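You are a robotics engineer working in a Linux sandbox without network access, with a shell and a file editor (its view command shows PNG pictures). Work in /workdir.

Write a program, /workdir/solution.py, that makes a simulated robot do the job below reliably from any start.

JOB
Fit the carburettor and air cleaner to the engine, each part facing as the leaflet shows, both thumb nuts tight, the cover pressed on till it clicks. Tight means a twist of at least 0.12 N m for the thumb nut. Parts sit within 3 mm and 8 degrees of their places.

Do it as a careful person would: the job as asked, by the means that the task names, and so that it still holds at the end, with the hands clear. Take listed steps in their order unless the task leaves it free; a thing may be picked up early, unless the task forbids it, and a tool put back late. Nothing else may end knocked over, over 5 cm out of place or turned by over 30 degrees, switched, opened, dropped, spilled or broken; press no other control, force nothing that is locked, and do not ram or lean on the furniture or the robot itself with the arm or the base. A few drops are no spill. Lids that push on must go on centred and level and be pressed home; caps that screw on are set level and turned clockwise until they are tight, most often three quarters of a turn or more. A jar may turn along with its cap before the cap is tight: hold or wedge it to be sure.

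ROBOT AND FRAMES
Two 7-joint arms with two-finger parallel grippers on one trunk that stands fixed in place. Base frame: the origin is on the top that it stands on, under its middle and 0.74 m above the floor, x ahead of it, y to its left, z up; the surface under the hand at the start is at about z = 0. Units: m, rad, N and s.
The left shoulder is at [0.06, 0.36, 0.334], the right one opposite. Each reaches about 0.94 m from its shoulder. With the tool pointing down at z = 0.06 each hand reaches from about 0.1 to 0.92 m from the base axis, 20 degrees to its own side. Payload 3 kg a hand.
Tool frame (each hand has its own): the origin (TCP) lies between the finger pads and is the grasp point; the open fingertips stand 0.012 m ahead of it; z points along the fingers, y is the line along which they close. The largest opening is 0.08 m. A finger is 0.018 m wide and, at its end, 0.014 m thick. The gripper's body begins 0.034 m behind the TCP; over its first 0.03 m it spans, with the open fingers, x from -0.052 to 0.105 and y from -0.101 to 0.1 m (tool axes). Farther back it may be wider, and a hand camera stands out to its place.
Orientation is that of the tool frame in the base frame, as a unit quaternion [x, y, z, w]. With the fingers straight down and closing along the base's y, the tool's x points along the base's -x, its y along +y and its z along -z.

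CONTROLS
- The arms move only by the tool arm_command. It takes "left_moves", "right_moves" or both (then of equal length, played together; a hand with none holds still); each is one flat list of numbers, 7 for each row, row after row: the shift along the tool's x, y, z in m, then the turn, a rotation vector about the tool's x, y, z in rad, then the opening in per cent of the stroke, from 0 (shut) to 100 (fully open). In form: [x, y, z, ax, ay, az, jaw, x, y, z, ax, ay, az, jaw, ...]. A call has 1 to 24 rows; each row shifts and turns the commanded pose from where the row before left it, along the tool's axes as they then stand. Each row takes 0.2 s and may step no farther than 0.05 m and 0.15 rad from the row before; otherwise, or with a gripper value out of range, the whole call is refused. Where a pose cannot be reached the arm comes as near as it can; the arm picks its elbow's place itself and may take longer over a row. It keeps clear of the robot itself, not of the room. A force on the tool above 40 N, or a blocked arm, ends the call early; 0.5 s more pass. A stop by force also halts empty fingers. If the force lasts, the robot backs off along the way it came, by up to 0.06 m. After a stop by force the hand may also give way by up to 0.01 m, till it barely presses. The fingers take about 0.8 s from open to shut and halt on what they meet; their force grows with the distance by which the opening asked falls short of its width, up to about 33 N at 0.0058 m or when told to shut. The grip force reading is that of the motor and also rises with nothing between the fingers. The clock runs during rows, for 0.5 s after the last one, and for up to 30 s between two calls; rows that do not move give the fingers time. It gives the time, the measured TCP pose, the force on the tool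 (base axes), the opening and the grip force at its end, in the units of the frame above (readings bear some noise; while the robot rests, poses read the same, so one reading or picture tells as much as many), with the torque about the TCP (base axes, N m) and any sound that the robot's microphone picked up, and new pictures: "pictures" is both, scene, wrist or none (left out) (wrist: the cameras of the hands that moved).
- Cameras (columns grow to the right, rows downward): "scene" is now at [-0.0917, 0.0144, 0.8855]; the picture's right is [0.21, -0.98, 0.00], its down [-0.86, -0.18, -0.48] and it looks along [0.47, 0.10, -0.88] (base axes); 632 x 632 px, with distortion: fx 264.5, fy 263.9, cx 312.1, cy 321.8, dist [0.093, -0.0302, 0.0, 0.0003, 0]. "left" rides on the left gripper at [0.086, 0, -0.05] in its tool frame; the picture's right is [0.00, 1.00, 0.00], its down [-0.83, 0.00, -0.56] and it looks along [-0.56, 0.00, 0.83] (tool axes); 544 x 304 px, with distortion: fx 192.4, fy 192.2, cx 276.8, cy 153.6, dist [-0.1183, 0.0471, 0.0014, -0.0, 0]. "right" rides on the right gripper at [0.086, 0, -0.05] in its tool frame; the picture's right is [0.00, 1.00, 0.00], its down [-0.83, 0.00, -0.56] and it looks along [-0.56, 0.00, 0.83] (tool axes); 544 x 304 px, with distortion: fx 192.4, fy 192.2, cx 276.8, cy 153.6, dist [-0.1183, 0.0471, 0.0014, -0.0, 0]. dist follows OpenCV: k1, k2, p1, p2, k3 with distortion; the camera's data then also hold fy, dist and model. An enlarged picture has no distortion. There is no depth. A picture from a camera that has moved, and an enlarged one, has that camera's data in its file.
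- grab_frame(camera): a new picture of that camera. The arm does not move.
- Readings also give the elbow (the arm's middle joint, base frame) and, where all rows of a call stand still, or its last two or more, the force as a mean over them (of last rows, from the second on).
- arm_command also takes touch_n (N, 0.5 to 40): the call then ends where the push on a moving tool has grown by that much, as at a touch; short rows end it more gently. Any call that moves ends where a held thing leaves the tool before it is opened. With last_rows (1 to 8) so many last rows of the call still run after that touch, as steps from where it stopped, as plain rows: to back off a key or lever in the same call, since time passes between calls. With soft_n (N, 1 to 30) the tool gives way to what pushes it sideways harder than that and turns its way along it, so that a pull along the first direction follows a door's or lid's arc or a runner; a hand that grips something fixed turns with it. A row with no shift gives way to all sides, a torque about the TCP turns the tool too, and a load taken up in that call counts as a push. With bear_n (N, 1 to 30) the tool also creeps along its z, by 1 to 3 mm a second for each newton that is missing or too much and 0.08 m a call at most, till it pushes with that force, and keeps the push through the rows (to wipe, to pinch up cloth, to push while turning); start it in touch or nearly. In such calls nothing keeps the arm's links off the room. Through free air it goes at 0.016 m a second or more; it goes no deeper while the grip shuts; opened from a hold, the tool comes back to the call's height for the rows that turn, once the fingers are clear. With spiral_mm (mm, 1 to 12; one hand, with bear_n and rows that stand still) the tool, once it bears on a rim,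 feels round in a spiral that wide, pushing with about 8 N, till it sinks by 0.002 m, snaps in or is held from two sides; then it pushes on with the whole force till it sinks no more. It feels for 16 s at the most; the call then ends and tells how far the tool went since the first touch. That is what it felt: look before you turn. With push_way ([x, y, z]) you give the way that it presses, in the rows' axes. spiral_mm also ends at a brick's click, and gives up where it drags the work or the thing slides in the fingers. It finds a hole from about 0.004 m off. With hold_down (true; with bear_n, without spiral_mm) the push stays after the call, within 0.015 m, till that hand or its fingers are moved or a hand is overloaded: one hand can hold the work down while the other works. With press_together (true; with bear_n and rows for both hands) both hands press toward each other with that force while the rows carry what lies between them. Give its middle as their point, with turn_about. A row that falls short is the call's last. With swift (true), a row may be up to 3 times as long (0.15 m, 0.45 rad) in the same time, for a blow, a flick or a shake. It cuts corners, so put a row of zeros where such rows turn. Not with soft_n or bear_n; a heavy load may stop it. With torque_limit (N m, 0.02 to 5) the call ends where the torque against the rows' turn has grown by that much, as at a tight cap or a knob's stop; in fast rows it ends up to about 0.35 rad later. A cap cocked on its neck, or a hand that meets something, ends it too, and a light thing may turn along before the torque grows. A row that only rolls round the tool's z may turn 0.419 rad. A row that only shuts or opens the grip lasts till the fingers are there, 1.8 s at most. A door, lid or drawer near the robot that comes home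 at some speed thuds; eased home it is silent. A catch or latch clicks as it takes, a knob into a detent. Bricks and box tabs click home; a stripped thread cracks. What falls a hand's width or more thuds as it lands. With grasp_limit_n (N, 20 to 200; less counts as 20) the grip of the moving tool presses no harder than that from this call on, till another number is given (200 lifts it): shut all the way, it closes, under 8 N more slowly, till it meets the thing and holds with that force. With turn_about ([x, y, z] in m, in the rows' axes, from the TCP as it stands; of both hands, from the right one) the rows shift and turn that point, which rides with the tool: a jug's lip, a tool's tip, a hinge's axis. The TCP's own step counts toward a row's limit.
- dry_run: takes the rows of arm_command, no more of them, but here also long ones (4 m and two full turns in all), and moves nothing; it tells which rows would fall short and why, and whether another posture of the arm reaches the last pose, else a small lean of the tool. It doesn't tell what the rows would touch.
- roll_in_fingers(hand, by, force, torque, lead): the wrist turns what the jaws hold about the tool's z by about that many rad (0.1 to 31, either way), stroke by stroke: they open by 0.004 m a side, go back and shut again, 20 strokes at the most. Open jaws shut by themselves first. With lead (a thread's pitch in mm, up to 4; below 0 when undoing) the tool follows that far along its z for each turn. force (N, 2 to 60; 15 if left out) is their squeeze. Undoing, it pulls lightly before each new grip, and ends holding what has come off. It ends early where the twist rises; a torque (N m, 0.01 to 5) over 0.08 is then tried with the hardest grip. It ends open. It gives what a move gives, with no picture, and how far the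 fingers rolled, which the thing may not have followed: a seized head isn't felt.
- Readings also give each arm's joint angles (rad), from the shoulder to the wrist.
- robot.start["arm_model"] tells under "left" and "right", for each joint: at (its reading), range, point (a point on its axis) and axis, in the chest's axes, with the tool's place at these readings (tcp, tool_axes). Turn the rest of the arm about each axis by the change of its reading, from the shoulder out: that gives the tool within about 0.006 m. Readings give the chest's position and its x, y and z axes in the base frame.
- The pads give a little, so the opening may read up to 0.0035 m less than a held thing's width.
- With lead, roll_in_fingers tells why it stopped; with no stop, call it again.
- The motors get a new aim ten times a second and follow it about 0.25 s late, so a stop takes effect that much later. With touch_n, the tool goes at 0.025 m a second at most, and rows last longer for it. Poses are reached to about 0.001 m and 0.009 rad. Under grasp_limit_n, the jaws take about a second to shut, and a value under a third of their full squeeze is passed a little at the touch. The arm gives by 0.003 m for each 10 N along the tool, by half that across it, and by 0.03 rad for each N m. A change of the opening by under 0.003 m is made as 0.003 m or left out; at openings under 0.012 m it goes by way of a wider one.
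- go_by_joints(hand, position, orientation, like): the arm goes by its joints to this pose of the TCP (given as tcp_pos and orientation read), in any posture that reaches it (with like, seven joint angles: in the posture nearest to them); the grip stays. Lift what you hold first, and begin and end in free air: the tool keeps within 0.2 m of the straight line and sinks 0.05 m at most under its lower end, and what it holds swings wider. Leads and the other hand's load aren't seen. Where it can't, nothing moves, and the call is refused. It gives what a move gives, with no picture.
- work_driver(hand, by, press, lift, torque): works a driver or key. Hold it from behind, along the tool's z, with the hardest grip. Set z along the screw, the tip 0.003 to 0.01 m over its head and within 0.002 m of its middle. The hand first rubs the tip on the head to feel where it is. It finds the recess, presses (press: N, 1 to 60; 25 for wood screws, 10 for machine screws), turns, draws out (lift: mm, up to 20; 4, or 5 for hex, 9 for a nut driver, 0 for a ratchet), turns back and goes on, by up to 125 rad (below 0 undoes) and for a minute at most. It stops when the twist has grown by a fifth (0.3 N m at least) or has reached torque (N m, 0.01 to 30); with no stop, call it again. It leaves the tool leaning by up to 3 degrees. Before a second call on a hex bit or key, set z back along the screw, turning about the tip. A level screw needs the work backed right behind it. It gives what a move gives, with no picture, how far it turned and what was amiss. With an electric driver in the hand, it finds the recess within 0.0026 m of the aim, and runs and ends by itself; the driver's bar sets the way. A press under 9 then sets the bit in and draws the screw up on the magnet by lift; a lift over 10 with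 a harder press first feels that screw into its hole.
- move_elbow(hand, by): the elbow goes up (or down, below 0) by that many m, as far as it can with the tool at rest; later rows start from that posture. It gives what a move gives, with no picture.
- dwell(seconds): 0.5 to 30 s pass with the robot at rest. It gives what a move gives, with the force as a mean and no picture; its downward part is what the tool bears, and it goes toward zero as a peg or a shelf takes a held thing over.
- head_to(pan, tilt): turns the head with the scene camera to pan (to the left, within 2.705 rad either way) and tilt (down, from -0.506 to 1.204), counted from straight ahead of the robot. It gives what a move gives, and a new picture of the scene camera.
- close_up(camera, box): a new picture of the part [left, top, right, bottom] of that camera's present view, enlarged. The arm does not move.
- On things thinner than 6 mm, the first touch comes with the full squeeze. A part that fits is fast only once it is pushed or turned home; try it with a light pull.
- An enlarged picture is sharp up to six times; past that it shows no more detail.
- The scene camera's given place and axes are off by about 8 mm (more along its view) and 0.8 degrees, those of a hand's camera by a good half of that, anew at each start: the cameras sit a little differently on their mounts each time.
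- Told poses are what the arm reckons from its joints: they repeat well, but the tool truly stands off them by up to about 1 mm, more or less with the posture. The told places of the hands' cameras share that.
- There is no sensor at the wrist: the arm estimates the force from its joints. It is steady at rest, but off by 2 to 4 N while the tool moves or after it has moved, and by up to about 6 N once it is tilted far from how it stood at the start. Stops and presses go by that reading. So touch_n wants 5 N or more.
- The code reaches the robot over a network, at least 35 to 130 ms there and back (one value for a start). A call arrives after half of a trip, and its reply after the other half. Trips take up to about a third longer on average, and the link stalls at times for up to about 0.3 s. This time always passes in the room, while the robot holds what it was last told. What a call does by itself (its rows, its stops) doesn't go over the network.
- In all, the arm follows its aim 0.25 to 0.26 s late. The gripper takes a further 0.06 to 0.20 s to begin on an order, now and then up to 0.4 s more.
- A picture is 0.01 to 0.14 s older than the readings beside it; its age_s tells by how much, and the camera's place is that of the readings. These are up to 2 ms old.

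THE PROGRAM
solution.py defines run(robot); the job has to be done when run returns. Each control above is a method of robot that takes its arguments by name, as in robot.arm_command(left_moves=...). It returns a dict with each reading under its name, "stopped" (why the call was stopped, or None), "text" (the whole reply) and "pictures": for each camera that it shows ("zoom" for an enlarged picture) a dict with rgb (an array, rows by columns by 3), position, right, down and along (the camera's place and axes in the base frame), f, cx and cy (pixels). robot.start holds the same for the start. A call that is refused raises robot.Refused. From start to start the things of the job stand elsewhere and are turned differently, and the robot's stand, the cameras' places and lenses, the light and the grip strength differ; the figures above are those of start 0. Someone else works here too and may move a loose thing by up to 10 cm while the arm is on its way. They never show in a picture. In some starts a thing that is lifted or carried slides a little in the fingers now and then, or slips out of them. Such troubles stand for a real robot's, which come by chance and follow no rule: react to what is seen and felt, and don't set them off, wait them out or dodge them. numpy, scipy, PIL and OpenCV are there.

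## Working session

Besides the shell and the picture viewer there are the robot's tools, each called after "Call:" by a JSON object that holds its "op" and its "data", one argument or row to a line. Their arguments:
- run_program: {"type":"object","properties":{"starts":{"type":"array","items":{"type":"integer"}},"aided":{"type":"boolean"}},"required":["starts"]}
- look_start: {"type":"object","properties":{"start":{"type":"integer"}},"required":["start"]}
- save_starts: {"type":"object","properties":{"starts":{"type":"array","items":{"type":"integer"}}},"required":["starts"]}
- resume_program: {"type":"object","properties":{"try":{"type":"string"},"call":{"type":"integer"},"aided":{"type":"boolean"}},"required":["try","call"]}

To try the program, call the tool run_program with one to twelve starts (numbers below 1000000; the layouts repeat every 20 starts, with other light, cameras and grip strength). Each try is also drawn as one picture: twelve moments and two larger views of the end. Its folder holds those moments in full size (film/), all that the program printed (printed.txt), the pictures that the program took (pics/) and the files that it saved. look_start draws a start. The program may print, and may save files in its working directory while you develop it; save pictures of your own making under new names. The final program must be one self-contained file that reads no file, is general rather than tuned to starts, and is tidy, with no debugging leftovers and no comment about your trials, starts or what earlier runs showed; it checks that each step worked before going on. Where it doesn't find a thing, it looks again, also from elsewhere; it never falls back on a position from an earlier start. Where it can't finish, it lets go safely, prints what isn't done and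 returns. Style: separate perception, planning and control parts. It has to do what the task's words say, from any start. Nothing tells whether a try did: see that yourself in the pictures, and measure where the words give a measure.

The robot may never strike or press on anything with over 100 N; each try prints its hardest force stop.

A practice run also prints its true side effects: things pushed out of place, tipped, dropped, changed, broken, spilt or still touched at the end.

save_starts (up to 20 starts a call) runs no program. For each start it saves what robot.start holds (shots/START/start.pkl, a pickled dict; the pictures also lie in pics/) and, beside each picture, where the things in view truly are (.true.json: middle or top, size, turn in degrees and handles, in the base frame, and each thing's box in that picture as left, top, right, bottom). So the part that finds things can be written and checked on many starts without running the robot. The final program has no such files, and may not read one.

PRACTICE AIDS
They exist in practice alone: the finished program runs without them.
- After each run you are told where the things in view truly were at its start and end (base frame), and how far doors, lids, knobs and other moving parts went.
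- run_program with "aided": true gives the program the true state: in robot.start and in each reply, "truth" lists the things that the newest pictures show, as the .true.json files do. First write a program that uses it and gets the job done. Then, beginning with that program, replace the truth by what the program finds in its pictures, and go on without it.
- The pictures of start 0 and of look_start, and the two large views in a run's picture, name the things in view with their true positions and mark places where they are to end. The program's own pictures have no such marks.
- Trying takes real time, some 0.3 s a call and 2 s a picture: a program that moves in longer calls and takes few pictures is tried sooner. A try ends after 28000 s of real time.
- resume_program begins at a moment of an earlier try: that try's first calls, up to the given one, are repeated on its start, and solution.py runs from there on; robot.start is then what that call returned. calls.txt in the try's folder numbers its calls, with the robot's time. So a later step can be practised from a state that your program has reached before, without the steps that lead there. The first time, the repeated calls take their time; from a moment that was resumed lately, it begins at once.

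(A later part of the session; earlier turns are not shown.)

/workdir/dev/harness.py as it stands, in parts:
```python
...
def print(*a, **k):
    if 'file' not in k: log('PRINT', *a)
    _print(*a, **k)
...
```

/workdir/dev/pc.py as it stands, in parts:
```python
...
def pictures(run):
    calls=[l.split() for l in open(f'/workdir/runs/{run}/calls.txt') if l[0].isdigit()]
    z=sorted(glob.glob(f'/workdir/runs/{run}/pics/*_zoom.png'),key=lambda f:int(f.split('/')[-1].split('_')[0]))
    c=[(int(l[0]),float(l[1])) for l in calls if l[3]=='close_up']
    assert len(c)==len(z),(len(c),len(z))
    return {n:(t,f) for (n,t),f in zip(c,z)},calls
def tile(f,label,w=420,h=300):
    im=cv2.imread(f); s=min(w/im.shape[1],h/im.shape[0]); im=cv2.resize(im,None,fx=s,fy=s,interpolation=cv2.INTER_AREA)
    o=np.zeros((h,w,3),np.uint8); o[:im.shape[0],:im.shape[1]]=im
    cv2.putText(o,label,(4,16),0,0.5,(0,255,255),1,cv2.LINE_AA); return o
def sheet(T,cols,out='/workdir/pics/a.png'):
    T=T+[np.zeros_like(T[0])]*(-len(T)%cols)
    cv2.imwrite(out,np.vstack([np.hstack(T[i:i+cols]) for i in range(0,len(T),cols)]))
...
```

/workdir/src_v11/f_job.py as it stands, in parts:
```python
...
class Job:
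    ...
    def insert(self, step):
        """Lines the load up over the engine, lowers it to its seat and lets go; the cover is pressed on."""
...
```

View /workdir/runs/042_start190/film.png

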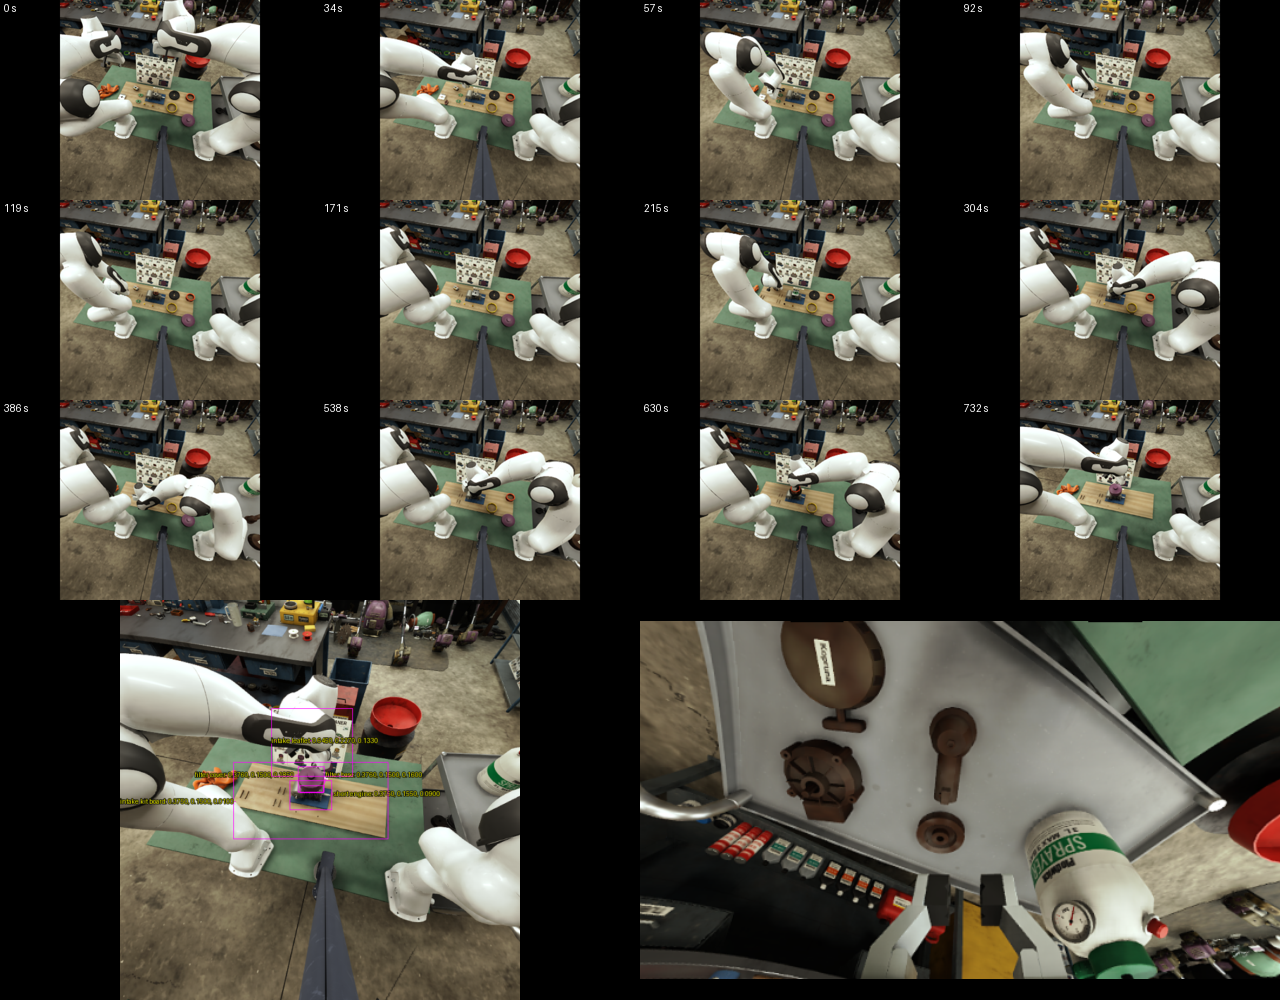

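```bash
cd /workdir && ls runs/042_start190 runs/042_start190/film && ls runs/042_start190/pics | tail -5 && tail -5 runs/042_start190/calls.txt | cut -c1-200; cat dev/pc.py; cat dev/t39.py | head -40
```

```text
runs/042_start190:
calls.txt
film
film.png
pics
printed.txt
solution.py

runs/042_start190/film:
00_0s.png
01_34s.png
02_57s.png
03_92s.png
04_119s.png
05_171s.png
06_215s.png
07_304s.png
08_386s.png
09_538s.png
10_630s.png
11_732s.png
595_zoom.png
597_zoom.json
597_zoom.png
605_zoom.json
605_zoom.png
550 728.3 s arm_command
551 729.4 s arm_command
552 730.8 s arm_command
553 731.5 s arm_command
554 731.6 s close_up
# montage of the zoom pictures of given calls of a run: pc.py cols RUN call...
import sys,glob,cv2,numpy as np
def pictures(run):
    calls=[l.split() for l in open(f'/workdir/runs/{run}/calls.txt') if l[0].isdigit()]
    z=sorted(glob.glob(f'/workdir/runs/{run}/pics/*_zoom.png'),key=lambda f:int(f.split('/')[-1].split('_')[0]))
    c=[(int(l[0]),float(l[1])) for l in calls if l[3]=='close_up']
    assert len(c)==len(z),(len(c),len(z))
    return {n:(t,f) for (n,t),f in zip(c,z)},calls
def tile(f,label,w=420,h=300):
    im=cv2.imread(f); s=min(w/im.shape[1],h/im.shape[0]); im=cv2.resize(im,None,fx=s,fy=s,interpolation=cv2.INTER_AREA)
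    o=np.zeros((h,w,3),np.uint8); o[:im.shape[0],:im.shape[1]]=im
    cv2.putText(o,label,(4,16),0,0.5,(0,255,255),1,cv2.LINE_AA); return o
def sheet(T,cols,out='/workdir/pics/a.png'):
    T=T+[np.zeros_like(T[0])]*(-len(T)%cols)
    cv2.imwrite(out,np.vstack([np.hstack(T[i:i+cols]) for i in range(0,len(T),cols)]))
if __name__=='__main__':
    P,_=pictures(sys.argv[2])
    sheet([tile(P[int(n)][1],f'#{n} {P[int(n)][0]} s',420,240) for n in sys.argv[3:]],int(sys.argv[1]))
import pickle, sys, glob, numpy as np
for d in sorted(glob.glob('runs/%s_start*' % sys.argv[1])):
    V = pickle.load(open(d + '/views.pkl', 'rb')); tr = {}
    for v in V:
        for t in v['truth'] or []:
            if t['name'] == 'thumb nut' and 0.163 < t['centre'][2] < 0.1658 and abs(t['centre'][0] - 0.375) < 0.004:
                tr.setdefault(round(t['centre'][1] / 0.03), []).append((round(v['t']), int(t['yaw']), v['tag'][:7]))
    print(d[-8:])
    for k, L in tr.items():
        out, last = [], None
        for i, e in enumerate(L):
            if e[1] != last or i == len(L) - 1: out.append('%d:%d%s' % (e[0], e[1], '' if e[2] == 'tighten' else '(' + e[2] + ')'))
            last = e[1]
        print('   ', ' '.join(out[-9:]))
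```

```bash
cd /workdir && cat > dev/t44.py <<'EOF'
# per start: pictures near the end (t44.py RUN starts...) : after 2nd nut, element, sleeve, cover
import sys,glob,json,cv2,numpy as np
sys.path.insert(0,'/workdir/dev')
from pc import *
T=[]
for s in sys.argv[2:]:
    run=f'{sys.argv[1]}_start{s}'
    P,calls=pictures(run)
    keys=sorted(P)
    # runs of (arm_command, close_up) pairs 5-9 s apart = the nut strokes
    groups=[]; 
    for a,b in zip(keys,keys[1:]):
        if b-a==2 and 5<P[b][0]-P[a][0]<10:
            if groups and groups[-1][-1]==a: groups[-1].append(b)
            else: groups.append([a,b])
    groups=[g for g in groups if len(g)>=5]
    print(s,[(g[0],len(g)-1) for g in groups])
    n1,n2=groups[-2][-1],groups[-1][-1]
    T+=[tile(P[n1][1],f'{s} nut1 #{n1}',300,168),tile(P[n2][1],f'{s} nut2 #{n2}',300,168)]
    # the last look at the engine with the cover in the hand, and the last picture
    T+=[tile(P[keys[-3]][1],f'{s} #{keys[-3]}',300,168),tile(P[keys[-1]][1],f'{s} end #{keys[-1]}',300,168)]
    f=sorted(glob.glob(f'/workdir/runs/{run}/film/*.png'))[-1]; im=cv2.imread(f); h,w=im.shape[:2]
    im=im[int(h*.33):int(h*.68),int(w*.17):int(w*.795)]; cv2.imwrite('/tmp/e.png',im)
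    T.append(tile('/tmp/e.png',f'{s} scene',300,168))
sheet(T,5)
EOF
python3 dev/t44.py 042 183 184 185 186 187 188 && cp pics/a.png pics/b1.png && python3 dev/t44.py 042 189 190 191 192 193 194 && cp pics/a.png pics/b2.png
```

```text
183 [(262, 12), (320, 12)]
184 [(274, 12), (339, 12)]
185 [(244, 11), (303, 12)]
186 [(271, 12), (332, 12)]
187 [(239, 12), (297, 12)]
188 [(260, 12), (320, 12)]
189 [(253, 12), (315, 12)]
190 [(278, 12), (387, 12)]
191 [(241, 11), (297, 12)]
192 [(238, 12), (299, 12)]
193 [(262, 12), (323, 12)]
194 [(259, 12), (324, 12)]
```

View /workdir/pics/b1.png

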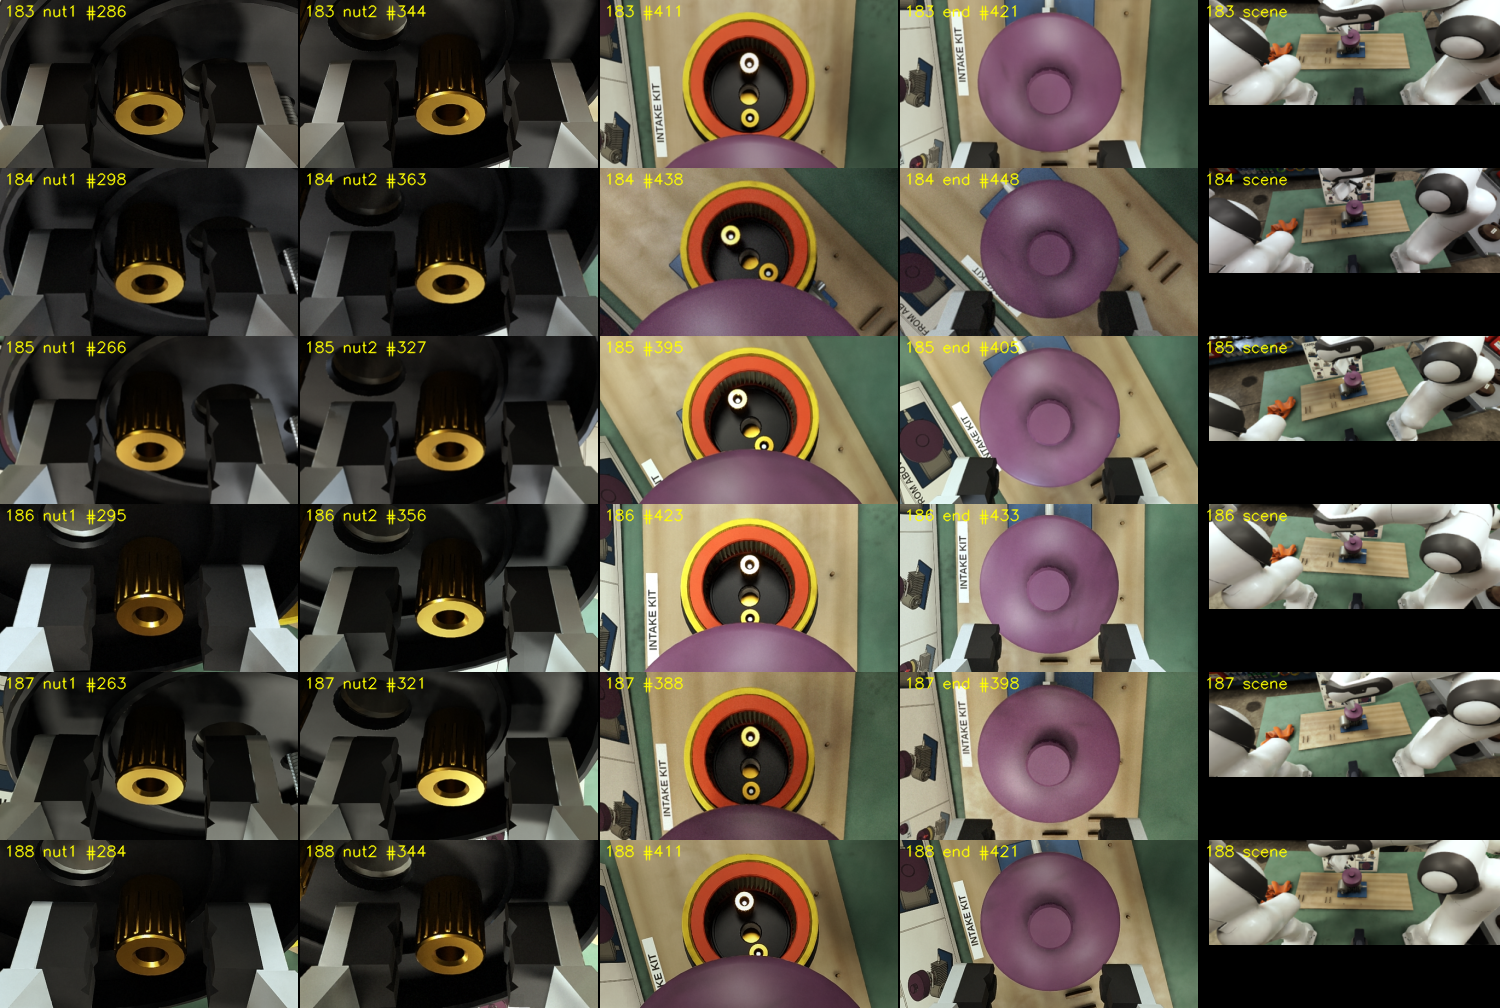

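View /workdir/pics/b2.png

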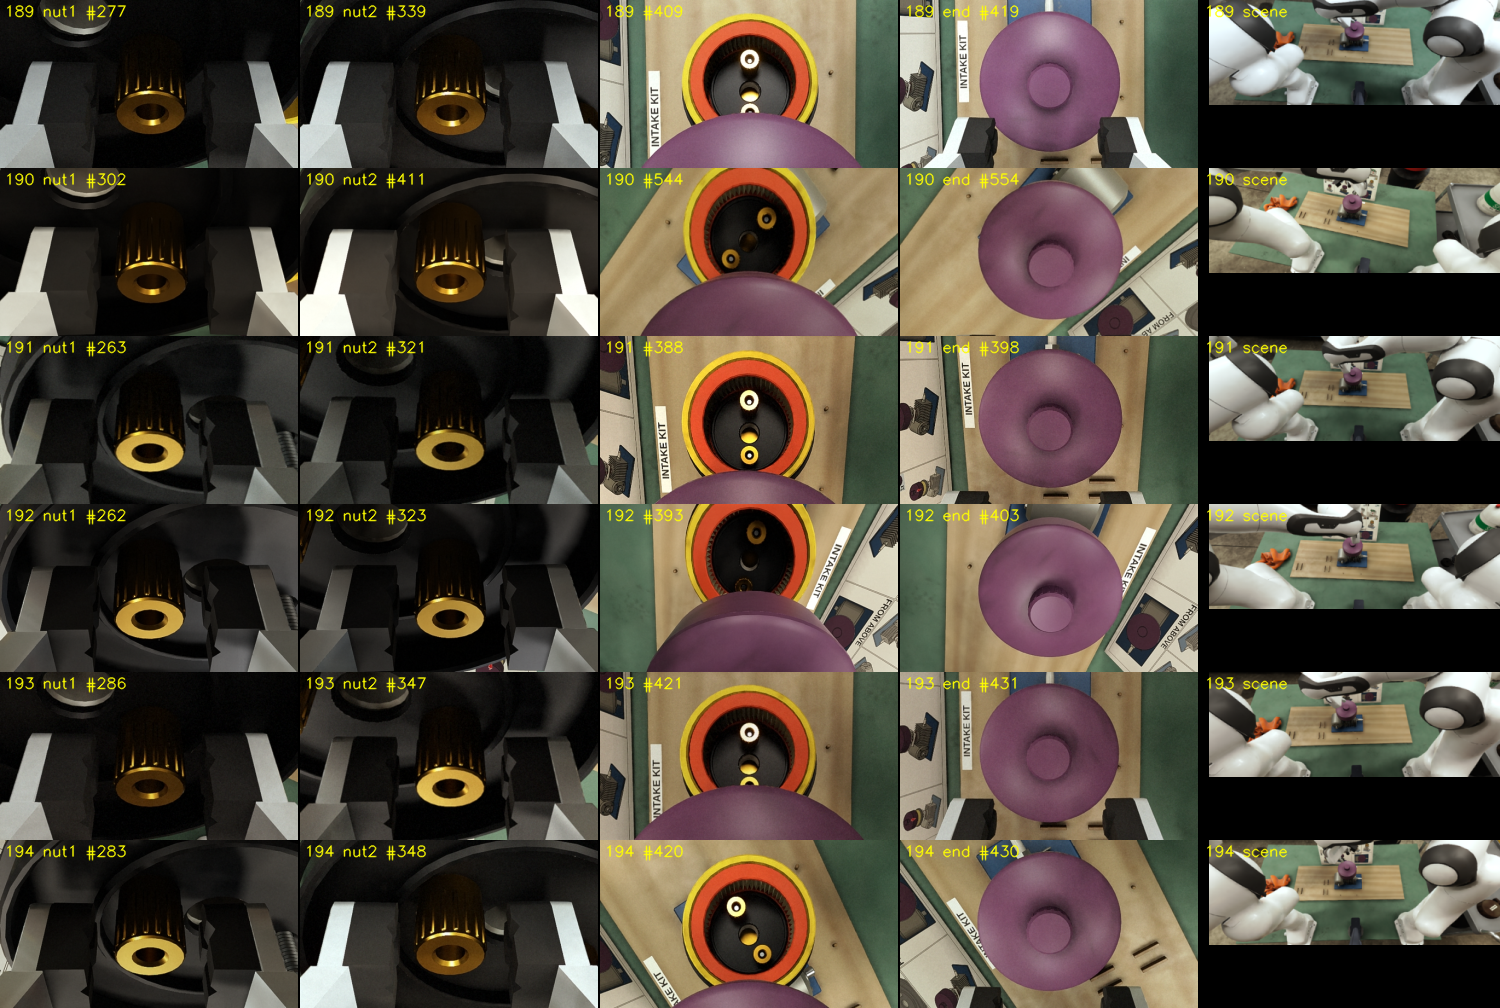

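```bash
cd /workdir && grep -l roll_in_fingers dev/x*.py; for f in $(grep -l roll_in_fingers dev/x*.py | tail -2); do echo "== $f"; cat $f; done
python3 - <<'EOF'
import sys
sys.path.insert(0,'/workdir/dev')
from pc import *
last={183:344,184:363,185:327,186:356,187:321,188:344,189:339,190:411,191:321,192:323,193:347,194:348}
first={183:286,184:298,185:266,186:295,187:263,188:284,189:277,190:302,191:263,192:262,193:286,194:283}
for s in last:
    P,calls=pictures(f'042_start{s}')
    T={int(l[0]):(float(l[1]),l[3]) for l in calls}
    out=[]
    for n in (first[s],last[s]):
        k=n+2; c=0
        while T[k+1][0]-T[k][0]>5 and T[k+1][1]=='arm_command': k+=1; c+=1
        out.append((c,k))
    print(s,'cinch strokes, last call',out)
EOF
```

```text
dev/x11.py
--
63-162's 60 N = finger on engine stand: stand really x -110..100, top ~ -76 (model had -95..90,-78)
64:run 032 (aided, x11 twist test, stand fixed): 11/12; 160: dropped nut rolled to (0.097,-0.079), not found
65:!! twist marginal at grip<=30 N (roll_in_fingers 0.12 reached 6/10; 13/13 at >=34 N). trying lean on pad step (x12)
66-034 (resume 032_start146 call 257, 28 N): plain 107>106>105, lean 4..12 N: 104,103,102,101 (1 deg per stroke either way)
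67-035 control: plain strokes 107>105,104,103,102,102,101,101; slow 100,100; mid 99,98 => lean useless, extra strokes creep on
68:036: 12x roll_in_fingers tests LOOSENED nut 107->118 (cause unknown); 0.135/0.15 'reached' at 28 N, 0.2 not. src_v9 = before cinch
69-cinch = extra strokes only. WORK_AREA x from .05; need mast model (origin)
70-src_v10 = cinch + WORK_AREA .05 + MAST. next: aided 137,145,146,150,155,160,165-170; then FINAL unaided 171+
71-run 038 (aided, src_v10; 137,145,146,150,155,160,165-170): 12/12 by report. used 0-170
== dev/x11.py
# measure the twist that each finished nut stands
_note = Hand.note
def note(self, reply, aim=None):
    _note(self, reply, aim); self.twist, self.squeeze = reply[self.side + '_ft_torque'][2], reply[self.side + '_grip_force']
Hand.note = note
_tighten = Job.tighten
def tighten(self, part, nut):
    self.withdraw = lambda: None
    try: _tighten(self, part, nut)
    finally: del self.withdraw
    hand, seat = self.hand, self.scene.seat(part.step)
    def yaw():
        T = [t for t in self.look_at(NUT, seat, 0.008).truth or [] if t['name'] == 'thumb nut']
        return min(T, key=lambda t: np.linalg.norm(seat[:3, 3] - t['centre']))['yaw'] if T else np.nan
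    y0, opening, R, g = yaw(), hand.jaws, {0: [], 1: []}, []
    for gripping in (0, 1, 0, 1):
        jaw = 0 if gripping else opening
        if gripping: hand.play([[0] * 7] * 2, grasp_limit_n=200); g.append(hand.squeeze)
        for k in range(10):
            hand.play([[0] * 5 + [ROW_ROLL, jaw]]); R[gripping].append(hand.twist)
        hand.play([[0] * 6 + [opening]] + hand.roll_rows(-STROKE_TURN, opening))
    y1 = yaw()
    r = hand.robot.roll_in_fingers(hand=hand.side, by=0.6, force=60, torque=0.12); hand.note(r)
    log('TWIST', repr(dict(grip=float(np.mean(g)), free=R[0], held=R[1], yaws=(y0, y1, yaw()), reached='rose' in (r['stopped'] or ''))))
    self.withdraw()
Job.tighten = tighten
183 cinch strokes, last call [(0, 288), (0, 346)]
184 cinch strokes, last call [(7, 307), (8, 373)]
185 cinch strokes, last call [(1, 269), (1, 330)]
186 cinch strokes, last call [(0, 297), (0, 358)]
187 cinch strokes, last call [(0, 265), (0, 323)]
188 cinch strokes, last call [(2, 288), (0, 346)]
189 cinch strokes, last call [(5, 284), (4, 345)]
190 cinch strokes, last call [(1, 305), (1, 414)]
191 cinch strokes, last call [(0, 265), (0, 323)]
192 cinch strokes, last call [(3, 267), (2, 327)]
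193 cinch strokes, last call [(2, 290), (2, 351)]
194 cinch strokes, last call [(6, 291), (7, 357)]
```

```bash
cd /workdir
cat > dev/x18.py <<'EOF'
import numpy as np
from scipy.spatial.transform import Rotation
def run(robot):
    r = robot.start
    side = min(('left', 'right'), key=lambda s: r[s + '_tcp_pos'][2])
    skip = ('time_s', 'left_', 'right_', 'chest', 'head', 'left joints', 'right joints', 'truth')
    def yaws():
        t = robot.close_up(camera=side, box=[150, 40, 400, 200]).get('truth') or []
        return [(x['centre'], x['yaw']) for x in t if x['name'] == 'thumb nut']
    def trial():
        before = yaws()
        r = robot.roll_in_fingers(hand=side, by=0.6, force=60, torque=0.12)
        print(side, r[side + '_tcp_pos'], '|', ' | '.join(l for l in r['text'].split('\n') if l and not l.startswith(skip))[:300], '| before', before, 'after', yaws())
        return r
    def move(r, d, n, **k):
        R = Rotation.from_quat(r[side + '_orientation']).as_matrix()
        return robot.arm_command(**{side + '_moves': [*(R.T @ np.array(d) / n), 0, 0, 0, 32.5] * n}, **k)
    p0 = np.array(r[side + '_tcp_pos'])
    r = trial()
    r = move(r, (0, 0, 0.03), 3)
    r = move(r, p0 + (0, -0.044, 0.03) - np.array(r[side + '_tcp_pos']), 4)
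    r = move(r, p0 + (0, -0.044, 0) - np.array(r[side + '_tcp_pos']), 8, touch_n=8)
    print('over first nut', r[side + '_tcp_pos'], r['stopped'])
    r = trial()
    move(r, (0, 0, 0.05), 4)
EOF
cp dev/x18.py solution.py
```

```text
(no output)
```

Call:
{"op": "resume_program", "data": {
  "try": "042_start184",
  "call": 373,
  "aided": true
}}

```text
start 184: the program ran to its end; ended at 633 s after 10 calls; force stops 0; side effects: none; picture: runs/043_start184/film.png
truly, at the start (base frame, m): intake gasket middle [0.29, 0.125, 0.02], turned -90.0 degrees; insulator block middle [0.22, 0.259, 0.016], turned -110.0 degrees; baffle plate middle [0.299, 0.315, 0.031], turned -90.0 degrees; intake gasket middle [0.37, 0.125, 0.02], turned -90.0 degrees; new carburettor middle [0.441, 0.238, 0.027], turned 149.0 degrees; filter base middle [0.437, -0.245, 0.017], turned -90.0 degrees; pleated element middle [0.471, -0.375, 0.026], turned 74.0 degrees; pre-filter sleeve middle [0.288, -0.24, 0.025], turned -90.0 degrees; thumb nut middle [0.33, 0.256, 0.019], turned 81.0 degrees; thumb nut middle [0.174, -0.205, 0.009], turned -173.0 degrees; filter cover middle [0.259, -0.398, 0.038], turned -136.0 degrees; intake leaflet middle [0.643, -0.029, 0.133], turned -91.0 degrees; short engine middle [0.375, -0.045, 0.09], turned -90.0 degrees; intake kit board middle [0.375, -0.05, 0.01], turned -90.0 degrees
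truly, at the end (base frame, m): new carburettor middle [0.369, -0.048, 0.136], turned -90.0 degrees; filter base middle [0.375, -0.051, 0.16], turned -90.0 degrees; pleated element middle [0.471, -0.375, 0.026], turned 74.0 degrees; pre-filter sleeve middle [0.288, -0.24, 0.025], turned -90.0 degrees; filter cover middle [0.259, -0.398, 0.038], turned -136.0 degrees; short engine middle [0.375, -0.045, 0.09], turned -90.0 degrees; intake kit board middle [0.375, -0.05, 0.01], turned -90.0 degrees; intake leaflet middle [0.643, -0.029, 0.133], turned -91.0 degrees
left [0.3741, -0.0288, 0.1754] | fingers rolled: 0.017 | strokes: 2 | stopped: the twist at the wrist rose to the torque asked for | before [([0.375, -0.028, 0.165], 23.0), ([0.375, -0.072, 0.165], 162.0)] after [([0.375, -0.028, 0.165], 24.0), ([0.375, -0.072, 0.165], 162.0)]
over first nut [0.3758, -0.0725, 0.1749] None
left [0.3757, -0.0724, 0.175] | fingers rolled: 0.0 | strokes: 2 | stopped: the twist at the wrist rose to the torque asked for | before [([0.375, -0.028, 0.165], 24.0), ([0.375, -0.072, 0.165], 162.0)] after [([0.375, -0.028, 0.165], 24.0), ([0.375, -0.072, 0.165], 162.0)]
```

```bash
cd /workdir && cp solution_final_v11.bak solution.py && cmp solution.py runs/042_start184/solution.py && echo restored
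```

```text
restored
```

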